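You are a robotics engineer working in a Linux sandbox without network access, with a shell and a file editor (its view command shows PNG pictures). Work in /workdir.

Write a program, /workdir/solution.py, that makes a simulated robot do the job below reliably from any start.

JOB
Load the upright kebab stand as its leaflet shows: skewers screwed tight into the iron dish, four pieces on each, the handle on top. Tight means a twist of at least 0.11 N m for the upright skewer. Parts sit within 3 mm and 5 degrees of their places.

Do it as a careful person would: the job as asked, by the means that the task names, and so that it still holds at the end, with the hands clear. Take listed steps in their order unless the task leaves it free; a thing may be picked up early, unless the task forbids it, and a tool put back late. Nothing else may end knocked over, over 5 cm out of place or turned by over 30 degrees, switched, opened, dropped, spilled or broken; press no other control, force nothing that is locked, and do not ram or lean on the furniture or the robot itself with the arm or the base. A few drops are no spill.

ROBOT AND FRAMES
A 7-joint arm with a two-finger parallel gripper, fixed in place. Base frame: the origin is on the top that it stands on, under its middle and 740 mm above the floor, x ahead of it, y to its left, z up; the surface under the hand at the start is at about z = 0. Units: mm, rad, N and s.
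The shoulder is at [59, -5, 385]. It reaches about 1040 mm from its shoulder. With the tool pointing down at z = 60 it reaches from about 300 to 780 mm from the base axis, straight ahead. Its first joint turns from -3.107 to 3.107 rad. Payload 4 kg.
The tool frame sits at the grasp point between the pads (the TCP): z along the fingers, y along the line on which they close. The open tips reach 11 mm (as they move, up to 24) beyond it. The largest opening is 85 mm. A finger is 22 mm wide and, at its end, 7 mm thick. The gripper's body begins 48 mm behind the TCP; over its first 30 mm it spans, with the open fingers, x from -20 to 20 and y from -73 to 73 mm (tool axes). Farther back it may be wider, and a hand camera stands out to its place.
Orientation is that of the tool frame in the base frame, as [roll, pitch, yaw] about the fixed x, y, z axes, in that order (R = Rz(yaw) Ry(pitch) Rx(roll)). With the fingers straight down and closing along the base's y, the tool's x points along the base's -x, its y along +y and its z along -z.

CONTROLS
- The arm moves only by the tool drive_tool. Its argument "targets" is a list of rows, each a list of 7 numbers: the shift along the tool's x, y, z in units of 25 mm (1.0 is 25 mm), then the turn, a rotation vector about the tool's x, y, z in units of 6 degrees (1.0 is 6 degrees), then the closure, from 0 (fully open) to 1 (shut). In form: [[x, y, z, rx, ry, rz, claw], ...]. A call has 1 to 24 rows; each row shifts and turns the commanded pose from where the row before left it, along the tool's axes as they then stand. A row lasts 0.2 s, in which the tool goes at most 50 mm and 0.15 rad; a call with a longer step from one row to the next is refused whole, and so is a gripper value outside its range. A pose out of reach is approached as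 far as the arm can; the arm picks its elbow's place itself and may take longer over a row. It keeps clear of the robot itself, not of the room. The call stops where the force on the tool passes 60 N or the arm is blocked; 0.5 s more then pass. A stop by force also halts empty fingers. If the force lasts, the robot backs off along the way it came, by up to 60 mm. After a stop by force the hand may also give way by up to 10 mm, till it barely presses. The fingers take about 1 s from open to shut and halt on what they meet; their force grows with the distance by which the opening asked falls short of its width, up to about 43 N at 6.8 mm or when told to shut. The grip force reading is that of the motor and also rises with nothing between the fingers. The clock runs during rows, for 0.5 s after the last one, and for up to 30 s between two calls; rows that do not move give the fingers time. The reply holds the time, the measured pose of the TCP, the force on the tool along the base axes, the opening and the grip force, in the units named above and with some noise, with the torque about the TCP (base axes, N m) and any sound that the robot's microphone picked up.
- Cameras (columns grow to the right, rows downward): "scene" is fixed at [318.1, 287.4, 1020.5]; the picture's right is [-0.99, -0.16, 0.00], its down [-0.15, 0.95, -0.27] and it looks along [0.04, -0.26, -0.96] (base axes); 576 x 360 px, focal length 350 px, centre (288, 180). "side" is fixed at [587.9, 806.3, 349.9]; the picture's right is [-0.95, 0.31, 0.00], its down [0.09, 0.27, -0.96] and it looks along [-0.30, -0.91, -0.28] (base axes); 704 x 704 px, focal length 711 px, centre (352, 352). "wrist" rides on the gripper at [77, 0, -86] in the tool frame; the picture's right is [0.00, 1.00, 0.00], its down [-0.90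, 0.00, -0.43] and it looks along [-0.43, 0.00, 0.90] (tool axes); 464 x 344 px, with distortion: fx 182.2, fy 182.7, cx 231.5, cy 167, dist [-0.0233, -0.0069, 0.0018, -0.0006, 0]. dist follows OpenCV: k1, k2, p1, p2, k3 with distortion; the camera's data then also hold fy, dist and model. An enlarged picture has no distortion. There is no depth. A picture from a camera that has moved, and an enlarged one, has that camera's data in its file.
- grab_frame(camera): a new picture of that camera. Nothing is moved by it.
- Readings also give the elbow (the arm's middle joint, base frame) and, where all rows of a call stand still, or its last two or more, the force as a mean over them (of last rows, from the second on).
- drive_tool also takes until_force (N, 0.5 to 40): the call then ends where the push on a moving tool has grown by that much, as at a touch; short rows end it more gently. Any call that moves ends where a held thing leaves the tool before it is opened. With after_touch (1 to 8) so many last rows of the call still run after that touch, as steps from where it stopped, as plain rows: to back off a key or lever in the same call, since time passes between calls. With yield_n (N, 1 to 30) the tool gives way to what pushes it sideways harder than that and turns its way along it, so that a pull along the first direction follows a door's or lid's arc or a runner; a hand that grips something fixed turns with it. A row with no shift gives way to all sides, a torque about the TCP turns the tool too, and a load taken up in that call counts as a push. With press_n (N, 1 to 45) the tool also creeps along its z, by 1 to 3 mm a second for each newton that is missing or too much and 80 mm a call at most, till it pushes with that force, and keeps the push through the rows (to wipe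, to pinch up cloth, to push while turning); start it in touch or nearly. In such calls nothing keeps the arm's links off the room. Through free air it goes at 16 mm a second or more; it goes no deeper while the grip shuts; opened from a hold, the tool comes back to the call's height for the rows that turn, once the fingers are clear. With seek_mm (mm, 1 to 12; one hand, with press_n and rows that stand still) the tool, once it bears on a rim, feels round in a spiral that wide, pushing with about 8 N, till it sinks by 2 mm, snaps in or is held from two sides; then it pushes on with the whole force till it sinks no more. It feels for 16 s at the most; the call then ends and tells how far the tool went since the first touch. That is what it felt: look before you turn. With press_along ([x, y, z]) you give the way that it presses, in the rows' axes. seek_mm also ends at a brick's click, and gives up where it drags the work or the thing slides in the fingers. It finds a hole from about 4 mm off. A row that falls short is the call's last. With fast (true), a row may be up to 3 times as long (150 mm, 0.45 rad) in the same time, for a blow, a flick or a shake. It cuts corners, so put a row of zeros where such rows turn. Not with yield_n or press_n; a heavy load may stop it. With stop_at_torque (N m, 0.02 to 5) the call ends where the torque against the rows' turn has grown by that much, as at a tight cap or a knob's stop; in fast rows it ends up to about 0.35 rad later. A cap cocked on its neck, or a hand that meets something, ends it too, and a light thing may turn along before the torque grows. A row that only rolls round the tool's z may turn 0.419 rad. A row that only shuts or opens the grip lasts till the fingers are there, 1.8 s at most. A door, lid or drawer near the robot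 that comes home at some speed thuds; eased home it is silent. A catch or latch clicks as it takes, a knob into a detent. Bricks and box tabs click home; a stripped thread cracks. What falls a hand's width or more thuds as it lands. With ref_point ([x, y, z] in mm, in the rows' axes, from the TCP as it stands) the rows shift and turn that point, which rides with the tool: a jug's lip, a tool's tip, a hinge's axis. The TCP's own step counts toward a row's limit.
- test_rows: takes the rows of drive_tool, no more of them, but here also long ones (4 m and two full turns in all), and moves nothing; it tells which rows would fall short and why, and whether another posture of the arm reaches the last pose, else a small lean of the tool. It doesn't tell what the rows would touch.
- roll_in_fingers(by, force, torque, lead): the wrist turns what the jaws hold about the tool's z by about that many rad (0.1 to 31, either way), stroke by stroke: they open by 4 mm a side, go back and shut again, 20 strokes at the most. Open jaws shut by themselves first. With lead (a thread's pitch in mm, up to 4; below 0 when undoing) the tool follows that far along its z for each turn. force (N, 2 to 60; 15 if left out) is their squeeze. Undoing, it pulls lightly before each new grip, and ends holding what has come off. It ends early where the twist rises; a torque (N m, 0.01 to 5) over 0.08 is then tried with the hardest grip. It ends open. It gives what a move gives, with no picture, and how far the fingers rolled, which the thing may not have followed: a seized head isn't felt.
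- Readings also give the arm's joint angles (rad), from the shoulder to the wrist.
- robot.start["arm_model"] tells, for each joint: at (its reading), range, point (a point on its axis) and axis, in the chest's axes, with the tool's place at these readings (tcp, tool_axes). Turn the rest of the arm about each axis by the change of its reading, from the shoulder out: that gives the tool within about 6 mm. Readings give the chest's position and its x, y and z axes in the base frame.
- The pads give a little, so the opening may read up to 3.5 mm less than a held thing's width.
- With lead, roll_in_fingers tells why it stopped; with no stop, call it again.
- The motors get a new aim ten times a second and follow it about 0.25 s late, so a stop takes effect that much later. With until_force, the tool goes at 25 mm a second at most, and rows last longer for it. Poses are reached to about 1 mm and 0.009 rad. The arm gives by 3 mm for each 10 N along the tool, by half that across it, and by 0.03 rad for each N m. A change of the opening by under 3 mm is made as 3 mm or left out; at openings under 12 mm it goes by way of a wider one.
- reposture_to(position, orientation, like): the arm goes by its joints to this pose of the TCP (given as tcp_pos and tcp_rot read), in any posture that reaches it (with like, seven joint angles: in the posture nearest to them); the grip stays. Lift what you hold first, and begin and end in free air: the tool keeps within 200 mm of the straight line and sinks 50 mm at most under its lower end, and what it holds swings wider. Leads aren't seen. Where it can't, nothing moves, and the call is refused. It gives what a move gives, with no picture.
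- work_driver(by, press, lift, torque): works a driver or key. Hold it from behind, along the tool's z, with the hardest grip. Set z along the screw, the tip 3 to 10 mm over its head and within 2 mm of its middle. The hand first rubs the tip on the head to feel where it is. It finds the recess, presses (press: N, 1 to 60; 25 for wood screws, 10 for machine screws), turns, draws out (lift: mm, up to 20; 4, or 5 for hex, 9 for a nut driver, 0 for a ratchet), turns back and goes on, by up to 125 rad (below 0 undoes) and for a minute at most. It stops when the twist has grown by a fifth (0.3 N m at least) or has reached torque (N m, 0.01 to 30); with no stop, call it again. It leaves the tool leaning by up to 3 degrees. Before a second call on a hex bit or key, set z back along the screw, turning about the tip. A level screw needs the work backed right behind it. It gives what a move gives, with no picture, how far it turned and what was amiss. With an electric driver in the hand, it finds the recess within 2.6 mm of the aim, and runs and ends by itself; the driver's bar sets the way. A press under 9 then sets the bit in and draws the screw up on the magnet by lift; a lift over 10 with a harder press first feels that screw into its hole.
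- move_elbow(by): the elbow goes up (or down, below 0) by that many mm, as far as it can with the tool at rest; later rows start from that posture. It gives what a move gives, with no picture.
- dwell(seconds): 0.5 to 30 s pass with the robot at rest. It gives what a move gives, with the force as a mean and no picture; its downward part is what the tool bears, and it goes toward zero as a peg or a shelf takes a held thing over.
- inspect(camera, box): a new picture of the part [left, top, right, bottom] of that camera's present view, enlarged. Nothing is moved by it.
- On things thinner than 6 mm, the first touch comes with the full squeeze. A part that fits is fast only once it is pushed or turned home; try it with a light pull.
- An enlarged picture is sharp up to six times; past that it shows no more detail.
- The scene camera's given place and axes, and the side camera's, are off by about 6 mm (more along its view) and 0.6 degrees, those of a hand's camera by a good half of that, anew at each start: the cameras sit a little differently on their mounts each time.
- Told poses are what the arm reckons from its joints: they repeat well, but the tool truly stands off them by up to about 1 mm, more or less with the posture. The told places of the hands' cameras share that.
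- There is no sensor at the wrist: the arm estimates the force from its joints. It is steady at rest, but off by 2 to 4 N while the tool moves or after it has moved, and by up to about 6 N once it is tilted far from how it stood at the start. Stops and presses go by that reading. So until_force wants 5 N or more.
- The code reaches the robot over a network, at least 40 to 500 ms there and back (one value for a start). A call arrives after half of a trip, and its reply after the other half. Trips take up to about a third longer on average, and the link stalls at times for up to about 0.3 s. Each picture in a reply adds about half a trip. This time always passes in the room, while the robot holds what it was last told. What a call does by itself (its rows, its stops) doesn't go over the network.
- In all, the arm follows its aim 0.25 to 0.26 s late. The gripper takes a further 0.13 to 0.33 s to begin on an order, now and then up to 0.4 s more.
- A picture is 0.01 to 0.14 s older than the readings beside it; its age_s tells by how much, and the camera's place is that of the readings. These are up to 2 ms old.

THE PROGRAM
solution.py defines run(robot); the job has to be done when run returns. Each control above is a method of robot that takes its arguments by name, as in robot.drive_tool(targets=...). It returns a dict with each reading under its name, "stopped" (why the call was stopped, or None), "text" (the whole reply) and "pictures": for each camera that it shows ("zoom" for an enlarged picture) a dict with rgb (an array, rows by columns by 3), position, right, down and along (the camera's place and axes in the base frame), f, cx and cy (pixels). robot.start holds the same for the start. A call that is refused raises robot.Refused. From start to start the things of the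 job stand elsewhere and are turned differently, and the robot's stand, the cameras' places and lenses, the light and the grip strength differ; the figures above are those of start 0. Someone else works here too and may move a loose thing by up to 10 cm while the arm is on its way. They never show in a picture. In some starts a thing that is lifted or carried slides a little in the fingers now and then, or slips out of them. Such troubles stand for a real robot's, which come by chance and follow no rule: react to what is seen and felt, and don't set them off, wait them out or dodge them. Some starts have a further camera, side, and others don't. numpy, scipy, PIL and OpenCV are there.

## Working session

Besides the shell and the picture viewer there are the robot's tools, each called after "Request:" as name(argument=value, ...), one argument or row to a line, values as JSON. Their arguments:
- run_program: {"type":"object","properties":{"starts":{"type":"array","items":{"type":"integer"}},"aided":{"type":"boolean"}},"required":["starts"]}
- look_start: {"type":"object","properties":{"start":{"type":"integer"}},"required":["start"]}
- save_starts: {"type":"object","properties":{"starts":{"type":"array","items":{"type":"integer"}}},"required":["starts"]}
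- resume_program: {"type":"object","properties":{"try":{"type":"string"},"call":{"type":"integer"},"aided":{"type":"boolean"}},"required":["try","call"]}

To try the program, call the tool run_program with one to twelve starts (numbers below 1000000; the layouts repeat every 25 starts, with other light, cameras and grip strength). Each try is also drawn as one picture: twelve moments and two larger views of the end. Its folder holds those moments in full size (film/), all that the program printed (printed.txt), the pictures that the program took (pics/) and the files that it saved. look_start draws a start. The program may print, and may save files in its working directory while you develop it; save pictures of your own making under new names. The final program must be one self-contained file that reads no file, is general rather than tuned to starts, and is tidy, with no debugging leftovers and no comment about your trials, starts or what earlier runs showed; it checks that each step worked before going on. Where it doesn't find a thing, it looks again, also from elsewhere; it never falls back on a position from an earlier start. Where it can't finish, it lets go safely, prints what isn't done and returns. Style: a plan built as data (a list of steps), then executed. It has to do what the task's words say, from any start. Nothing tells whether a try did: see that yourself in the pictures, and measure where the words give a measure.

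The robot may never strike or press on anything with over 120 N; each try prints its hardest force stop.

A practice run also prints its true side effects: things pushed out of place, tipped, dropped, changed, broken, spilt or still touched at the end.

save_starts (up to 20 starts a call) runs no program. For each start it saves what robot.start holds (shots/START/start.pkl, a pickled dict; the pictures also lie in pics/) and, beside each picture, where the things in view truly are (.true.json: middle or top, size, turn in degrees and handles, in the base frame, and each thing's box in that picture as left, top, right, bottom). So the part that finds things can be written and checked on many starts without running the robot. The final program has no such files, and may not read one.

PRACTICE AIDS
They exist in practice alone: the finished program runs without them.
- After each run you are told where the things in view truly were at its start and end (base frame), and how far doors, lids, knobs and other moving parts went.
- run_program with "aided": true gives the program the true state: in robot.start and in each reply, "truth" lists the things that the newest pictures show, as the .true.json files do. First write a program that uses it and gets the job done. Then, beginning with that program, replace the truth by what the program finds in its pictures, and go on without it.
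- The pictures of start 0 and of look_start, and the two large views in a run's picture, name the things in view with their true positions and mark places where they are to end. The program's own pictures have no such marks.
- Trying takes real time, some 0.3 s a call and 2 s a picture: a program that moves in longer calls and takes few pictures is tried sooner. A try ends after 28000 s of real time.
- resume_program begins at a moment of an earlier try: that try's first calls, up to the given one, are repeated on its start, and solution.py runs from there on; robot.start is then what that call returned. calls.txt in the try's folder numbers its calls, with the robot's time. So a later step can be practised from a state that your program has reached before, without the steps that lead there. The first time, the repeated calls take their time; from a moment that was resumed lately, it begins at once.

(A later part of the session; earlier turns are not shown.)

```bash
cd /workdir; cp solution.py /workdir/keep_020.py; cut -c1-150 runs/020_start1/log.txt | head -34; for s in 0 2 16; do echo "== $s"; grep -E "pinch|slip|TROUBLE|blocked|pins|handle |no height|stroke|stud \[" runs/020_start$s/log.txt | grep -v STEP | cut -c1-95 | awk '{printf "%s | ", $0}' | sed 's/  */ /g'; echo; done
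```

```text
0 STEP find the dish, the leaflet, the rack and the slate 0.00
1 STEP calibrate the hand camera on the dish 19.40
2 calibrate 0.85 [ 620.01 -105.33    0.21] 2.23 [2.71 2.63 9.41] [ 0.37 -0.08  0.01]
3 STEP map the loose parts 45.80
4 chart 0.93 [-37.52 298.02   0.  ] 12 [('or', 451, -140), ('or', 529, 113), ('or', 405, 209), ('on', 479, 185), ('on', 352, -212), ('gr', 444, 55), (
5 STEP stand skewer 1 on its stud 65.40
6 skewer 0.91 [ 657.9  -308.91   14.34] [3.66 3.52 0.34] 0.03
7 choose skewer (0, 0, 25.0) 
8 take skewer 6.70 30.70 [0.13 0.1  0.1 ]
9 stand 0.74 [-0.04  0.48 -0.1 ] 0.05
10 held skewer 0.70 [ 0.08 -0.03 -0.03] 0.07
11 stud [0. 0. 0.] False 21.61 [-2.2 -1.5  7.2]
12 TROUBLE the skewer met no stud
13 STEP stand skewer 1 on its stud 109.60
14 skewer 0.82 [458.41 -39.98  12.55] [ 2.48 -1.23  0.55] 0.05
15 choose skewer (0, 0, 25.0) 
16 take skewer 6.70 30.80 [-0.76 -0.58  0.11]
17 stand 0.79 [ 0.12  0.31 -0.1 ] 0.33
18 held skewer 0.76 [-0.01  0.13  0.06] 0.08
19 felt stopped in row 9: the force on the tool changed by as much a 4.62
20 stud [0. 0. 0.] False 21.60 [-3.  -0.5  9. ]
21 TROUBLE the skewer met no stud
22 felt stopped in row 8: the force on the tool changed by as much a 3.25
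23 felt stopped in row 3: the force on the tool changed by as much a 3.46
24 STEP stand skewer 1 on its stud 159.60
25 skewer 0.84 [457.89 -38.55  13.14] [1.96 0.2  1.14] 0.01
26 choose skewer (0, 0, 25.0) 
27 take skewer 6.70 30.40 [-0.38  0.07  0.4 ]
28 stand 0.78 [-0.34  0.04  0.2 ] 0.23
29 held skewer 0.76 [ 0.03  0.14 -0.13] 0.11
30 stud [0. 0. 0.] False 22.21 [-0.5 -3.   6.2]
31 TROUBLE the skewer met no stud
== 0
13 stud [0. 0. 0.] True 22.11 [ 1.1 -1.6 1. ] | 17 stroke 308.00 0.00 [ 1.54 -0.46 0.18] [-0.3 -1.2 -2. ] [ 0.38 -0.89 -1.75] | 18 stroke 308.00 0.00 [-0.82 -1.86 0.44] [-2.9 -0.5 1.2] [ 0.4 -0.89 -1.76] | 19 stroke 308.00 0.00 [ 0.31 -0.12 1.72] [-0.2 -1.7 -0.1] [ 0.4 -0.9 -1.75] | 20 stroke 232.00 0.00 [ 0.51 -0.81 1.5 ] [ 1.5 -0.4 0.7] [ 0.39 -0.9 -1.74] | 24 pinch 37.00 40.00 1 0.20 0.06 | 33 stud [0. 0. 0.] True 21.53 [ 3. -1.2 1.2] | 37 stroke 304.00 0.00 [ 0.54 -1.26 -1.11] [-2.7 -3. -0.6] [ 0.69 -0.91 -1.77] | 38 stroke 308.00 0.00 [-0.4 -0.45 0.79] [1.2 0.9 0.1] [ 0.71 -0.93 -1.74] | 39 stroke 308.00 0.00 [ 0.96 -0.1 0.99] [ 1.6 -1.1 0.9] [ 0.74 -0.96 -1.71] | 40 stroke 308.00 0.00 [ 1.18 -1.3 0.63] [1.4 0.4 1.1] [ 0.69 -0.91 -1.77] | 41 stroke 52.00 0.00 [ 1.54 -0.07 0.72] [ 0.5 -0.8 -0.3] [ 0.69 -0.92 -1.76] | 45 pinch 37.00 40.00 1 0.21 0.41 | 54 stud [0. 0. 0.] True 21.74 [ 1.6 -1.1 0.8] | 58 stroke 308.00 0.00 [ 0.58 -2.32 0.19] [ 2.7 -1.1 -1.1] [ 0.51 -0.73 -1.95] | 59 stroke 308.00 0.00 [ 0.12 -2.01 1.84] [ 3.51 -0.27 -0.25] [ 0.5 -0.71 -1.97] | 60 stroke 308.00 0.00 [1.69 0.79 0.19] [-2.6 -2.1 1.3] [ 0.76 -0.94 -1.74] | 61 stroke 308.00 0.00 [ 0.95 -1.68 0.72] [ 0.7 -0.6 0.1] [ 0.82 -0.98 -1.7 ] | 62 stroke 124.00 0.00 [-1.08 -3.1 -0.39] [ 2. -4.34 0.8 ] [ 0.66 -0.86 -1.83] | 66 pinch 37.00 40.00 1 0.13 -0.27 | 68 pinch 37.00 40.00 2 0.15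 0.29 | 70 pinch 37.00 40.00 3 0.43 -0.05 | 76 slip orange [0. 0. 0.] 0.90 | 85 slip orange [ 0. -0.25 0. ] 0.87 | 92 TROUBLE no clear way for the hand | 101 slip orange [ 0. -0.25 0. ] 0.90 | 113 slip onion [0. 0.25 0. ] 0.91 | 122 slip onion [0. 0. 0.] 0.93 | 131 slip onion [0. 0. 0.] 0.88 | 144 slip green [0. 0. 0.] 0.89 | 153 slip green [ 0. -0.25 0. ] 0.88 | 162 slip green [ 0. -0.25 0. ] 0.93 | 171 slip paneer [-0.25 0.25 -0. ] 0.90 | 183 slip paneer [ 0.25 -0.25 0. ] 0.91 | 192 slip paneer [-0.25 0. 0. ] 0.90 | 197 handle 0.93 [ 117.53 -322.88 0.4 ] [-2.41 -0.32 0.4 ] 0.05 | 198 choose handle (0, 0, 44.0) | 199 take handle 25.50 42.30 [-0.59 0.26 1.03] | 201 held handle 0.88 [-0.17 -0.11 0.49] [ 0.17 -0.06 0.08] | 202 pins False 132.51 [ 1.2 -0.9 2.7] | 204 handle on 0.84 [-0.07 0.11 1.07] 0.29 | 
== 2
13 stud [0. 0. 0.] True 22.03 [ 0.3 -1.3 1.5] | 17 stroke 304.00 0.00 [-1.35 -0.99 -0.03] [-2.5 -0.7 0.3] [ 0.87 -0.86 -1.92] | 18 stroke 304.00 0.00 [ 0.51 -0.79 -1.73] [-0.5 -1.5 -2.7] [ 0.95 -0.93 -1.87] | 19 stroke 304.00 0.00 [-0.72 -2.12 -0.28] [-1.8 -1. -0.3] [ 0.93 -0.92 -1.89] | 20 stroke 304.00 0.00 [ 0.77 -1.62 0.22] [-0.8 -0.3 -0.4] [ 0.9 -0.89 -1.9 ] | 21 stroke 100.00 0.00 [ 0.64 -2.01 -0.93] [-0.3 -1.1 -0.2] [ 0.74 -0.75 -2.01] | 25 pinch 37.00 40.00 1 0.12 0.06 | 27 pinch 37.00 40.00 2 0.02 -0.31 | 29 pinch 37.00 40.00 3 -0.08 -0.42 | 31 pinch 37.00 40.00 4 0.14 -2.72 | 40 stud [0. 0. 0.] True 23.12 [-0.3 -0.5 0. ] | 44 stroke 308.00 0.00 [-0.61 -1.55 -0.33] [-1.3 -1. -1.6] [ 0.93 -0.98 -1.79] | 45 stroke 308.00 0.00 [-0.35 -1.75 -0.53] [-3.4 -1.4 -0.1] [ 0.93 -0.98 -1.8 ] | 46 stroke 308.00 0.00 [-0.73 -1.83 -0.34] [-2.62 0.05 0.18] [ 0.54 -0.63 -2.1 ] | 47 stroke 308.00 0.00 [-0.23 -0.46 -1.72] [-3.1 -1.2 0. ] [ 0.76 -0.84 -1.92] | 48 stroke 144.00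 0.00 [-0.27 -0.24 -0.01] [-3.1 1.3 3.4] [ 0.94 -0.96 -1.81] | 52 pinch 37.00 40.00 1 0.58 -0.26 | 61 stud [0. 0. 0.] True 22.24 [-2.5 -0.8 0.9] | 65 stroke 308.00 0.00 [-0.15 -0.09 0.07] [-2. -0.6 0.9] [ 0.87 -0.91 -1.87] | 66 stroke 308.00 0.00 [ 0.12 -2.06 0.2 ] [-1.5 1.5 0.2] [ 0.95 -0.98 -1.81] | 67 stroke 304.00 0.00 [-0.85 -1.59 0.3 ] [-1.8 0.4 0.2] [ 1.27 -1.19 -1.59] | 68 stroke 272.00 0.00 [ 0.68 -0.17 -0.37] [-3.6 -1.3 -1.3] [ 1.12 -1.08 -1.67] | 72 pinch 37.00 40.00 1 0.14 -0.35 | 74 pinch 37.00 40.00 2 -0.15 -0.68 | 76 pinch 37.00 40.00 3 0.48 -1.28 | 82 slip orange [ 2. 0. -0.01] 0.88 | 91 slip orange [0. 0. 0.] 0.83 | 100 blocked [-0.08 -0.7 -5.45] [ 0.5 -2.4 -0.8] | 101 TROUBLE something is in the way of the fingers | 107 blocked [ 0.38 -0.32 -7.69] [ 0. -3.2 1.4] | 108 TROUBLE something is in the way of the fingers | 118 slip orange [0. 0.25 0. ] 0.85 | 127 slip onion [0. 0.25 0. ] 0.95 | 139 slip onion [-0.25 0. 0. ] 0.90 | 148 slip onion [0. 0. 0.] 0.94 | 157 slip green [0. 0.25 0. ] 0.92 | 166 slip green [ 3.23 0. -0.35] 0.81 | 167 TROUBLE the green piece has shifted in the fingers | 173 slip green [0. 0.25 0. ] 0.88 | 185 slip green [-0.25 0. 0. ] 0.95 | 194 slip paneer [0. 0. 0.] 0.89 | 203 slip paneer [ 0.24 0. -0.05] 0.85 | 212 slip paneer [0. 0.5 0. ] 0.83 | 217 handle 0.94 [ 798.14 -199.59 0.03] [ 4.37 -0.73 0.03] 0.08 | 218 choose handle (12, -12, 44.0) | 219 take handle 25.60 40.70 [ 0.53 0.74 -0.07] | 221 held handle 0.86 [-0.19 0.84 -0.44] [-0.43 -0.21 -0.29] | 222 pins False 132.74 [-1.4 0. 2.8] | 224 handle on 0.85 [-0.35 -0.91 1.07] 0.15 | 
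== 16
13 stud [0. 0. 0.] True 21.61 [-2.9 0.7 2.7] | 17 stroke 156.00 18.00 [-3.92 1.92 -0.61] [0.62 1.15 0.23] [-0.36 -0.26 -0.74] | 18 stroke 156.00 18.00 [-3.7 0.35 -0.96] [ 0.32 -1.6 -0.45] [-0.37 -0.23 -0.78] | 19 stroke 156.00 18.00 [-2.93 2.03 -1.96] [-1.28 1.11 0.43] [-0.35 -0.26 -0.75] | 20 stroke 148.00 18.00 [-1.57 0.46 0.08] [ 2.11 -1.25 3.94] [-0.34 -0.21 -0.76] | 21 stroke 156.00 18.00 [-3.43 -0.43 -1.57] [3.04 3.83 0.61] [-0.34 -0.26 -0.75] | 22 stroke 156.00 18.00 [-2.12 0.61 -1.25] [-0.67 0.19 -0.58] [-0.33 -0.29 -0.72] | 23 stroke 152.00 18.00 [-1.4 0.28 0.8 ] [1.37 2.6 1.28] [-0.34 -0.28 -0.74] | 24 stroke 156.00 18.00 [-2.85 0.31 -0.16] [1.46 1.3 0.34] [-0.34 -0.29 -0.71] | 25 stroke 108.00 18.00 [-3.02 -1.33 -0.92] [2.3 0.9 3.36] [-0.33 -0.3 -0.7 ] | 29 pinch 37.00 40.00 1 0.28 -0.15 | 38 stud [0. 0. 0.] True 21.41 [-1.9 0.3 1.1] | 42 stroke 164.00 12.00 [-1.97 0.82 -1.08] [-2.97 -0.74 0.44] [-0.26 -0.33 -0.91] | 43 stroke 164.00 12.00 [-4.04 -0.02 -0.71] [1.13 3.32 1.18] [-0.25 -0.32 -0.85] | 44 stroke 164.00 12.00 [-2.54 -0.07 -0.18] [1.73 0.01 1.46] [-0.25 -0.3 -0.86] | 45 stroke 164.00 12.00 [-1.74 1.29 -0.07] [-1.33 3.86 -1.1 ] [-0.23 -0.33 -0.84] | 46 stroke 168.00 12.00 [-3.48 1.14 -0.04] [-3.01 0.64 0.56] [-0.25 -0.34 -0.89] | 47 stroke 164.00 12.00 [-3.53 -0.15 -0.58] [ 0.84 -0.12 0.1 ] [-0.24 -0.31 -0.86] | 48 stroke 164.00 12.00 [-3.5 2.21 -1.18] [-3.46 0.62 0.14] [-0.24 -0.3 -0.86] | 49 stroke 164.00 12.00 [-2.94 0.27 -2.12] [-1.85 0.33 -0.07] [-0.25 -0.3 -0.86] | 53 pinch 37.00 40.00 1 0.06 0.29 | 55 pinch 37.00 40.00 2 0.26 -0.01 | 64 stud [0. 0. 0.] True 22.08 [-3.8 0. 0.3] | 68 stroke 308.00 0.00 [-2.3 1.79 -0.01] [-4. -1.1 -1. ] [ 0.44 -0.79 -1.87] | 69 stroke 308.00 0.00 [-1.54 -0.46 -1.04] [-4.7 1.2 -1.7] [ 0.5 -0.86 -1.79] | 70 stroke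 308.00 0.00 [-2.94 2.12 -1.7 ] [-4.4 0.6 -0.9] [ 0.53 -0.89 -1.77] | 71 stroke 308.00 0.00 [-2.02 0.86 -0.15] [-3.1 0.2 -0.4] [ 0.49 -0.83 -1.83] | 72 stroke 104.00 0.00 [-2.33 2.02 -1. ] [-3.8 2.6 0.2] [ 0.47 -0.78 -1.81] | 76 pinch 37.00 40.00 1 0.03 -0.16 | 78 pinch 37.00 40.00 2 0.34 -0.17 | 84 slip orange [-0.24 0. 0.05] 0.96 | 93 slip orange [-0.25 -0.25 0.03] 0.89 | 102 slip orange [0. 0.25 0. ] 0.89 | 111 slip onion [0. 0.25 0. ] 0.69 | 120 slip onion [0. 0. 0.] 0.89 | 129 slip onion [0. 0. 0.] 0.93 | 138 slip green [-0.24 0.25 0.05] 0.92 | 147 slip green [-0.25 0. 0.03] 0.79 | 156 slip green [0. 0.25 0. ] 0.88 | 165 slip paneer [-0.24 0. 0.05] 0.95 | 169 no height paneer 1556.45 | 176 slip paneer [ 0. -0.25 0. ] 0.88 | 185 slip paneer [ 0. -0.25 0. ] 0.92 | 190 handle 0.96 [-125.56 -299.07 0.64] [ 0.68 -0.61 0.64] 0.06 | 191 choose handle (6, 0, 44.0) | 192 take handle 25.70 38.80 [ 0.23 -0.23 -0.13] | 194 held handle 0.92 [-0.29 -0.32 -0.07] [ 0.23 0.15 -0.11] | 195 pins False 132.92 [-3. -1.2 -0.7] | 197 handle on 0.80 [ 0.08 -0.2 1.16] 0.06 | 
```

View /workdir/runs/020_start16/film.png

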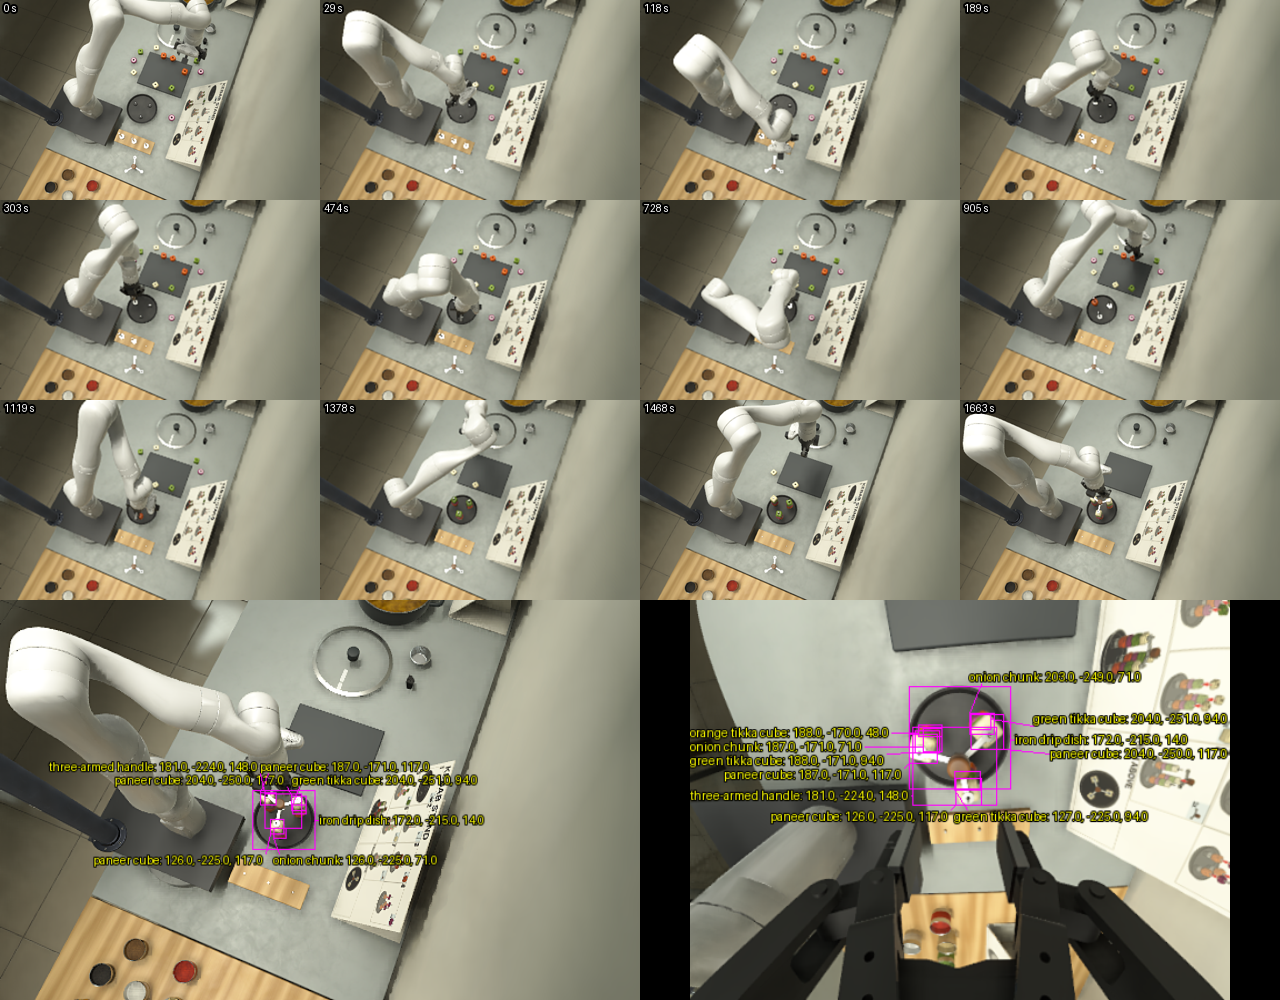

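```bash
cd /workdir && ls && wc -l src/*.py && cat build.py ex/dev.py && cat src/s0_head.py src/s1_geom.py src/s2_arm.py
```

```text
build.py
dims.py
ex
keep_020.py
lib.py
m1.py
m2.py
mont.py
mounts.pkl
pics
runs
shots
solution.py
src
start0
t1.py
t10.py
t11.py
t12.py
t2.py
t3.py
t4.py
t5.py
t6.py
t7.py
t8.py
t9.py
truths.txt
v
    13 src/s0_head.py
   175 src/s1_geom.py
   302 src/s2_arm.py
   175 src/s3_view.py
   148 src/s4_fit.py
   106 src/s5_map.py
   122 src/s6_piece.py
   148 src/s7_parts.py
   325 src/s8_eyes.py
   249 src/s9a_hands.py
   338 src/s9b_job.py
    49 src/s9c_plan.py
  2150 total
import glob,sys
def source(extra=()):
    return ''.join(open(f).read() for f in sorted(glob.glob('/workdir/src/s*.py')))+''.join('\n\n'+open(f).read() for f in extra)
if __name__=='__main__':
    open('/workdir/solution.py','w').write(source(sys.argv[1:]))
import pickle, time
STRICT = False
LOG = []
np.set_printoptions(precision=2, suppress=True, linewidth=200)
def short(v):
    if isinstance(v, tuple): return ''
    if isinstance(v, (float, np.floating)): return f'{v:.2f}'
    return str(v)
def note(tag, views, *values):
    line = tag + ' ' + ' '.join(short(v) for v in values)
    with open('log.txt', 'a') as f: f.write(f'{len(LOG)} ' + line + '\n')
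    LOG.append(dict(tag=tag, values=values, views=[dict(png=cv2.imencode('.png', v.rgb)[1], told=(v.told.p, v.told.R), mount=(v.mount.p, v.mount.R), hand=(v.hand.p, v.hand.R), w=v.w, raw={k: x for k, x in v.raw.items() if k != 'rgb'}) for v in views]))
def WORLD(w):
    pp = lambda p: p and (p.p, p.R)
    part = lambda p: (p.name, pp(p.pose), p.doubt)
    return dict(fixed={k: pp(getattr(w, k)) for k in ('dish', 'leaflet', 'rack', 'slate', 'lid')}, loose=[part(p) for p in w.loose], stacks=[[part(p) for p in s] for s in w.stacks])
def TRUTH(job, name):
    if 'truth' not in job.arm.robot.start or True: return ''
    r = job.arm.robot.grab_frame(camera='wrist')
    return [(t['centre'][:2], t['yaw']) for t in r['truth'] if name in t['name']]
ATTEMPTS = 3
_run = run
_Job = Job.__init__
JOBS = []
def _init(self, robot): JOBS.append(self); _Job(self, robot)
Job.__init__ = _init
def run(robot):
    t0 = time.time()
    try: _run(robot)
    finally:
        j = JOBS[0]; w = j.world
        pickle.dump(dict(log=LOG, tones=j.eyes.hand_tones, world={k: (getattr(w, k).p, getattr(w, k).R) for k in ('dish', 'leaflet', 'rack', 'slate', 'lid') if getattr(w, k)}), open('log.pkl', 'wb'))
        print('real', round(time.time() - t0), 'cpu', round(time.process_time()))
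"""Loads the upright kebab stand as its leaflet shows.

The scene camera gives a rough map of the counter. The hand camera measures
each part just before it is gripped and again before it is fitted.
"""

import functools
import itertools

import cv2
import numpy as np
from scipy import ndimage
from scipy.spatial.transform import Rotation


# --------------------------------------------------------------------------
# Geometry
# --------------------------------------------------------------------------

UP = np.array([0.0, 0.0, 1.0])
DEG = np.pi / 180


def unit(v):
    v = np.asarray(v, float)
    return v / np.maximum(np.linalg.norm(v, axis=-1, keepdims=True), 1e-12)


def norm(v):
    return float(np.linalg.norm(v))


def rot(vector):
    return cv2.Rodrigues(np.asarray(vector, float))[0]


def rotvec(matrix):
    return Rotation.from_matrix(matrix).as_rotvec()


def spin(angle):
    return rot(UP * angle)


def heading(angle):
    return np.array([np.cos(angle), np.sin(angle), 0.0])


def bearing(v):
    return float(np.arctan2(v[1], v[0]))


def wrap(angle, period=2 * np.pi):
    return (angle + period / 2) % period - period / 2


def angle_between(a, b):
    return float(np.arccos(np.clip(unit(a) @ unit(b), -1, 1)))


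def swing(a, b):
    """The least rotation that takes direction a to direction b."""
    return rot(unit(np.cross(a, b)) * angle_between(a, b))


def at_height(point, z):
    return np.array([point[0], point[1], z], float)


class Pose:
    """A rigid placement: position p and axes R (columns)."""

    def __init__(self, p=(0, 0, 0), R=None):
        self.p = np.array(p, float)
        self.R = np.eye(3) if R is None else np.array(R, float)

    def __matmul__(self, other):
        return Pose(self.p + self.R @ other.p, self.R @ other.R)

    def __call__(self, points):
        return np.asarray(points, float) @ self.R.T + self.p

    def local(self, points):
        return (np.asarray(points, float) - self.p) @ self.R

    def inverse(self):
        return Pose(-self.R.T @ self.p, self.R.T)

    def shifted(self, by):
        return Pose(self.p + by, self.R)

    def raised(self, by):
        return self.shifted(UP * by)

    def turned(self, R, about):
        return Pose(about + R @ (self.p - about), R @ self.R)

    def nudged(self, change):
        """Shifted by change[:3] and turned about itself by change[3:]."""
        return Pose(self.p + change[:3], rot(change[3:6]) @ self.R)

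    @property
    def axis(self):
        return self.R[:, 2]

    @property
    def yaw(self):
        return bearing(self.R[:, 0])

    @property
    def tilt(self):
        return angle_between(self.axis, UP)


def hand_axes(azimuth, lean=0.0):
    """Tool axes with the fingers down and closing level.

    The camera is on the side of the azimuth; a positive lean moves the wrist
    to that side, so that the camera comes lower.
    """
    x = heading(azimuth)
    return np.column_stack([x, np.cross(-UP, x), -UP]) @ rot([0, -lean, 0])


def hand_at(point, axes, depth=0.0):
    """The tool pose that has the point so deep along its fingers."""
    return Pose(point - axes[:, 2] * depth, axes)


class Solid:
    """An obstacle: a box, a cylinder or a ring, grown by a margin."""

    def __init__(self, shape, pose, half, grow=0.0):
        self.shape, self.pose, self.grow = shape, pose, grow
        self.half = np.array(half, float)

    def distance(self, points):
        q = self.pose.local(points)
        if self.shape == "box":
            over = np.abs(q) - self.half
        else:
            radial = np.hypot(q[..., 0], q[..., 1]) - self.half[0]
            if self.shape == "ring":
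                radial = np.abs(radial) - self.half[1]
            over = np.stack([radial, np.abs(q[..., 2]) - self.half[-1]], -1)
        outside = np.sqrt((np.maximum(over, 0) ** 2).sum(-1))
        return outside + np.minimum(over.max(-1), 0) - self.grow


def post(pose, radius, low, high, grow=0.0):
    """A cylinder along the pose's z axis."""
    return Solid("cylinder", pose @ Pose([0, 0, (low + high) / 2]), [radius, (high - low) / 2], grow)


def block(pose, low, high, grow=0.0):
    low, high = np.array(low, float), np.array(high, float)
    return Solid("box", pose @ Pose((low + high) / 2), (high - low) / 2, grow)


def balls_in_box(low, high, largest=9.0):
    """Balls (x, y, z, radius) that line a box from within."""
    low, high = np.minimum(low, high), np.maximum(low, high)
    radius = min(largest, (high - low).min() / 2)
    counts = np.ceil((high - low - 2 * radius) / (1.6 * radius) - 1e-6).astype(int) + 1
    index = np.indices(counts).reshape(3, -1).T
    index = index[((index == 0) | (index == counts - 1)).any(1)]
    centres = low + radius + index / np.maximum(counts - 1, 1) * (high - low - 2 * radius)
    return np.column_stack([centres, np.full(len(centres), radius)])


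def balls_along(start, end, radius):
    count = int(norm(np.subtract(end, start)) / max(radius, 6)) + 2
    return np.column_stack([np.linspace(start, end, count), np.full(count, radius)])


def clearance(poses, balls, solids, enough=40.0):
    """For each pose, the least gap between the balls it carries and the solids."""
    R = np.array([pose.R for pose in poses])
    p = np.array([pose.p for pose in poses])
    centres = balls[:, :3] @ R.transpose(0, 2, 1) + p[:, None]
    middle = centres.mean(1)
    reach = (np.linalg.norm(balls[:, :3] - balls[:, :3].mean(0), axis=1) + balls[:, 3]).max()
    gaps = np.full(len(poses), enough)
    for solid in solids:
        near = solid.distance(middle) < reach + enough
        if near.any():
            gaps[near] = np.minimum(gaps[near], (solid.distance(centres[near]) - balls[:, 3]).min(1))
    return gaps


# --------------------------------------------------------------------------
# The arm: reach, the hand's outline, and moves
# --------------------------------------------------------------------------

SHOULDER = np.array([60.0, 0.0, 385.0])
UPPER_ARM, FOREARM, HAND_LENGTH = 420.8, 314.3, 309.5
WRIST_REACH = (255.0, 722.0)
FULL_OPENING = 85.0
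PAD_LENGTH, PAD_HALF_WIDTH, PAD_THICKNESS = 37.5, 11.0, 7.0
PALM = 48.0
ROBOT_SOLIDS = [
    block(Pose(), [-85, -122, 0], [132, 225, 104]),
    post(Pose([60, 0, 0]), 62, 0, 460),
    post(Pose([-50, 175, 0]), 50, 0, 1200),
]


class Trouble(Exception):
    """An attempt at a step did not work out."""


class Unreachable(Trouble):
    """The hand has no way to a pose."""


def tip_depth(opening):
    """How far the finger tips reach beyond the TCP at this opening."""
    return float(np.sqrt(57.5 ** 2 - (opening / 2 - 5.7) ** 2) - 33.0)


@functools.lru_cache(maxsize=None)
def hand_balls(opening):
    """The hand at this opening, as balls in the tool frame."""
    y, tip = opening / 2, tip_depth(opening)
    knuckle = 60 + opening * 0.16
    parts = [
        balls_in_box([-20, -42, -104], [20, 42, -62], 20),
        balls_in_box([-20, -24, -70], [20, 24, -PALM]),
        balls_in_box([-54, -20, -122], [-30, 20, -83]),
        balls_in_box([31, -47, -164], [77, 47, -141], 12),
        balls_along([0, 0, -135], [0, 0, -260], 40),
        balls_along([40, 0, -122], [70, 0, -106], 9),
        [[80, 0, -100, 21], [0, 0, -HAND_LENGTH, 62]],
    ]
    for side in (-1, 1):
        parts += [
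            balls_in_box([-PAD_HALF_WIDTH, side * y, tip - PAD_LENGTH],
                         [PAD_HALF_WIDTH, side * (y + PAD_THICKNESS), tip]),
            balls_in_box([-7.5, side * (y + 3), tip - 42], [7.5, side * (y + 13), tip - 6]),
            balls_in_box([-16, side * y, tip - 58], [16, side * (y + 31), tip - 40]),
        ]
        for x in (-8, 8):
            parts.append(balls_along([x, side * (y + 23), tip - 52], [x, side * (knuckle - 8), -82], 9))
            parts.append(balls_along([1.5 * x, side * (y + 7), tip - 48], [1.5 * x, side * 13, -75], 8))
    return np.vstack(parts)


def finger_solids(pose, opening):
    """What the fingers hide from the hand camera."""
    y, tip = opening / 2 + 0.3, tip_depth(opening)
    sides = pose, pose @ Pose(R=spin(np.pi))
    return [block(side, low, high) for side in sides for low, high in (
        ([-12.5, y, tip - 40], [12.5, y + 9, tip + 1.5]),
        ([-9, y, tip - 44], [9, y + 16, tip - 5]),
        ([-18, y + 3, tip - 75], [18, y + 34, tip - 36]))]


def wrist_of(pose):
    return pose.p - pose.axis * HAND_LENGTH


def arm_plane(wrist):
    """Joints 1, 2 and 4 with the elbow on top, the forearm's direction and the elbow's axis."""
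    to_wrist = wrist - SHOULDER
    turn, span = bearing(to_wrist), norm(to_wrist)
    elbow = np.arccos(np.clip((span ** 2 - UPPER_ARM ** 2 - FOREARM ** 2) / (2 * UPPER_ARM * FOREARM), -1, 1))
    shoulder = np.arccos(to_wrist[2] / span) - np.arctan2(FOREARM * np.sin(elbow), UPPER_ARM + FOREARM * np.cos(elbow))
    forearm = heading(turn) * np.sin(shoulder + elbow) + UP * np.cos(shoulder + elbow)
    return (turn, shoulder, elbow), forearm, heading(turn + np.pi / 2)


def untwisted_axes(wrist, direction):
    """The tool's axes when it points this way and is not rolled against the forearm."""
    _, forearm, across = arm_plane(wrist)
    x = np.cross(forearm, across)
    return swing(forearm, direction) @ np.column_stack([x, np.cross(forearm, x), forearm])


def twist_of(pose):
    relative = untwisted_axes(wrist_of(pose), pose.axis).T @ pose.R
    return -bearing(relative[:, 0])


def posture(pose):
    """Joint angles that roughly reach the pose with the elbow on top."""
    (turn, shoulder, elbow), forearm, across = arm_plane(wrist_of(pose))
    hinge = np.cross(forearm, pose.axis)
    side = 1.0 if hinge @ across >= 0 else -1.0
    bend = side * angle_between(forearm, pose.axis)
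    roll = np.arctan2(side * hinge @ np.cross(across, forearm), side * hinge @ across)
    roll *= min(1.0, abs(bend) / 0.35)
    return np.array([turn, shoulder, 0.0, elbow, roll, bend, twist_of(pose) - roll])


def reachable(pose, slack=0.0):
    to_wrist = wrist_of(pose) - SHOULDER
    if not WRIST_REACH[0] - slack <= norm(to_wrist) <= WRIST_REACH[1] + slack or norm(to_wrist[:2]) < 170:
        return False
    q = np.abs(posture(pose))
    return bool(q[0] < 2.9 and q[1] < 2.0 and q[5] < 1.9 and q[6] < 2.85 + slack / 40)


def between(start, end):
    """Poses from start to end that keep the wrist in reach and joint 7 within its range."""
    wrists = wrist_of(start), wrist_of(end)
    twists = twist_of(start), twist_of(end)
    turn = abs(twists[1] - twists[0]) + angle_between(start.axis, end.axis)
    count = int(max(norm(wrists[1] - wrists[0]) / 20, turn / 0.1)) + 1
    nearest = min(260.0, *(norm((w - SHOULDER)[:2]) for w in wrists))
    poses = []
    for s in np.arange(1, count) / count:
        wrist = wrists[0] + s * (wrists[1] - wrists[0]) - SHOULDER
        least = np.sqrt(max(nearest ** 2, WRIST_REACH[0] ** 2 - wrist[2] ** 2))
        wrist[:2] = unit(wrist[:2]) * max(norm(wrist[:2]), least)
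        direction = unit(start.axis + s * (end.axis - start.axis))
        axes = untwisted_axes(wrist + SHOULDER, direction) @ spin(-twists[0] - s * (twists[1] - twists[0]))
        poses.append(Pose(wrist + SHOULDER + direction * HAND_LENGTH, axes))
    return poses + [end]


def blend(start, end, share):
    return Pose(start.p + share * (end.p - start.p), start.R @ rot(rotvec(start.R.T @ end.R) * share))


def straight(start, end, step=15.0):
    count = int(max(norm(end.p - start.p) / step, norm(rotvec(start.R.T @ end.R)) / 0.1)) + 1
    return [blend(start, end, (k + 1) / count) for k in range(count)]


class Arm:
    """Moves the hand through the known obstacles and keeps the latest readings."""

    def __init__(self, robot, solids):
        self.robot, self.solids = robot, solids
        self.load = None
        self.read(robot.start)
        self.closure = float(np.clip(1 - self.opening / FULL_OPENING, 0, 1))

    def read(self, reply):
        self.reply = reply
        self.pose = Pose(reply["tcp_pos"], Rotation.from_euler("xyz", reply["tcp_rot"]).as_matrix())
        self.joints = np.array(reply["joint angles"])
        self.opening = reply["width"]
        self.force = np.array(reply.get("mean force", reply["contact_force"]))
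        self.torque = np.array(reply["wrist_torque"])
        return reply["stopped"]

    def balls(self, opening=None, load=None):
        """The hand, with what it carries."""
        balls = hand_balls(round(min(FULL_OPENING, self.opening if opening is None else opening)))
        load = self.load if load is None else load
        return balls if load is None else np.vstack([balls, load])

    def rows(self, path, step):
        """Rows of drive_tool that follow the path from where the tool is, starting and ending gently."""
        path = [self.pose] + path
        effort = np.cumsum([0.0] + [max(norm(b.p - a.p) / step, norm(rotvec(a.R.T @ b.R)) / 0.135, 1e-6)
                                    for a, b in zip(path, path[1:])])
        shares = np.ones(int(effort[-1]) + 1)
        if len(shares) > 2 and step > 10:
            shares = np.concatenate([[0.4], shares, [0.4]])
        rows, last = [], self.pose
        for place in np.interp(np.cumsum(shares) / shares.sum() * effort[-1], effort, np.arange(len(path))):
            k = min(int(place), len(path) - 2)
            pose = blend(path[k], path[k + 1], place - k)
            change = last.inverse() @ pose
            rows.append([*(change.p / 25).tolist(), *(rotvec(change.R) / (6 * DEG)).tolist(), self.closure])
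            last = pose
        return rows

    def can_follow(self, path):
        """Asks the robot whether its joints allow the path."""
        rows = self.rows(path, 40.0)
        group = len(rows) // 24 + 1
        merged = []
        for first in range(0, len(rows), group):
            change = Pose()
            for row in rows[first:first + group]:
                change = change @ Pose(np.array(row[:3]) * 25, rot(np.array(row[3:6]) * 6 * DEG))
            merged.append([*(change.p / 25).tolist(), *(rotvec(change.R) / (6 * DEG)).tolist(), self.closure])
        reply = self.robot.test_rows(targets=merged)
        return "would fall short" not in reply

    def follow(self, path, step=40.0, **guard):
        """Drives along the path; returns why it stopped early, if it did."""
        rows = self.rows(path, step)
        if not guard:
            rows += [[0, 0, 0, 0, 0, 0, self.closure]] * 2
        for part in np.array_split(rows, (len(rows) + 23) // 24):
            stopped = self.read(self.robot.drive_tool(targets=part.tolist(), **guard))
            if stopped:
                return stopped
        return None

    def line(self, goal, step=25.0, **guard):
        return self.follow(straight(self.pose, goal), step, **guard)

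    def settle(self, goal, point=(0, 0, 0), within=1.2):
        """Takes out the error at this point of the tool's frame, as far as the joints' steps allow."""
        for _ in range(6):
            error = goal(point) - self.pose(point)
            if norm(rotvec(self.pose.R.T @ goal.R)) > 0.015:
                self.follow([goal])
            elif norm(error * [1, 1, 0.5]) > within:
                self.follow([self.pose.shifted(error)])
            else:
                break

    def roll(self, angle, sink=0.0):
        """Turns the tool about its own z and advances along it."""
        count = int(abs(angle) / 0.3) + 1
        row = [0, 0, sink / count / 25, 0, 0, angle / count / (6 * DEG), self.closure]
        return self.read(self.robot.drive_tool(targets=[row] * count + [[0, 0, 0, 0, 0, 0, self.closure]]))

    def rest(self, seconds=0.5):
        self.read(self.robot.dwell(seconds=seconds))

    def grip(self, opening):
        self.closure = float(np.clip(1 - opening / FULL_OPENING, 0, 1))
        self.read(self.robot.drive_tool(targets=[[0, 0, 0, 0, 0, 0, self.closure]] * 3))

    def route(self, goal, margin):
        """A clear path to the goal: the direct one, or else the lowest one that goes over things."""
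        balls, solids = self.balls(), self.solids()
        ends = clearance([self.pose, goal], balls, solids)
        for height in (0, 60, 100, 140, 180, 220, 260, 300, 340, 380, 420):
            over = [self.lifted(pose, height) for pose in (self.pose, goal)]
            rise = straight(self.pose, over[0]) if over[0] is not self.pose else []
            fall = straight(over[1], goal) if over[1] is not goal else []
            across = between(*over)
            if not all(reachable(pose, 5) for pose in across + fall):
                continue
            gaps = [clearance(part, balls, solids).min() if part else margin for part in (rise, across, fall)]
            if (gaps[0] >= min(ends[0], 3) - 3 and gaps[2] >= min(ends[1], 3) - 1
                    and gaps[1] >= min(margin, max(ends.min(), 0.4 * margin) - 0.5)):
                return rise + across + fall
        raise Unreachable("no clear way for the hand")

    @staticmethod
    def lifted(pose, height):
        """The pose raised to this height, drawn inward where the arm would not reach."""
        if pose.p[2] >= height:
            return pose
        pose = pose.raised(height - pose.p[2])
        to_wrist = wrist_of(pose) - SHOULDER
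        allowed = np.sqrt(max((WRIST_REACH[1] - 2) ** 2 - to_wrist[2] ** 2, 0))
        return pose.shifted(-heading(bearing(to_wrist)) * max(0, norm(to_wrist[:2]) - allowed))

    def straighten(self):
        """Brings the elbow back on top, with the hand in free air."""
        balls, solids = self.balls(), self.solids()
        for height in (0, 200, 260, 320, 380):
            pose = self.lifted(self.pose, height)
            if clearance([pose.raised(-30)], balls, solids)[0] > 30:
                break
        if pose is not self.pose:
            self.line(pose)
        try:
            self.read(self.robot.reposture_to(position=self.reply["tcp_pos"], orientation=self.reply["tcp_rot"],
                                              like=posture(self.pose).tolist()))
        except self.robot.Refused:
            pass

    def travel(self, goal, margin=20.0, then=()):
        """Goes to the goal through free air, in a posture from which the poses after it can be reached."""
        crooked = abs(self.joints[2]) > 0.9 or abs(self.joints[4]) > 2.0
        for fresh in (crooked, True):
            if fresh:
                self.straighten()
            path = self.route(goal, margin)
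            if self.can_follow(path + list(then)):
                break
        else:
            self.jump(goal, margin)
            path = self.route(goal, margin)
            if not self.can_follow(path + list(then)):
                raise Unreachable("the arm cannot get there")
        stopped = self.follow(path)
        if stopped or norm(self.pose.p - goal.p) > 5:
            raise Trouble(f"the hand did not arrive ({stopped})")

    def jump(self, goal, margin):
        """Goes high over the goal and takes up the posture that suits it."""
        high = self.lifted(goal, 330)
        self.follow(self.route(high, margin))
        try:
            self.read(self.robot.reposture_to(position=high.p.tolist(), like=posture(high).tolist(),
                                              orientation=Rotation.from_matrix(high.R).as_euler("xyz").tolist()))
        except self.robot.Refused as refusal:
            raise Unreachable(f"the arm cannot get there ({refusal})") from refusal
```

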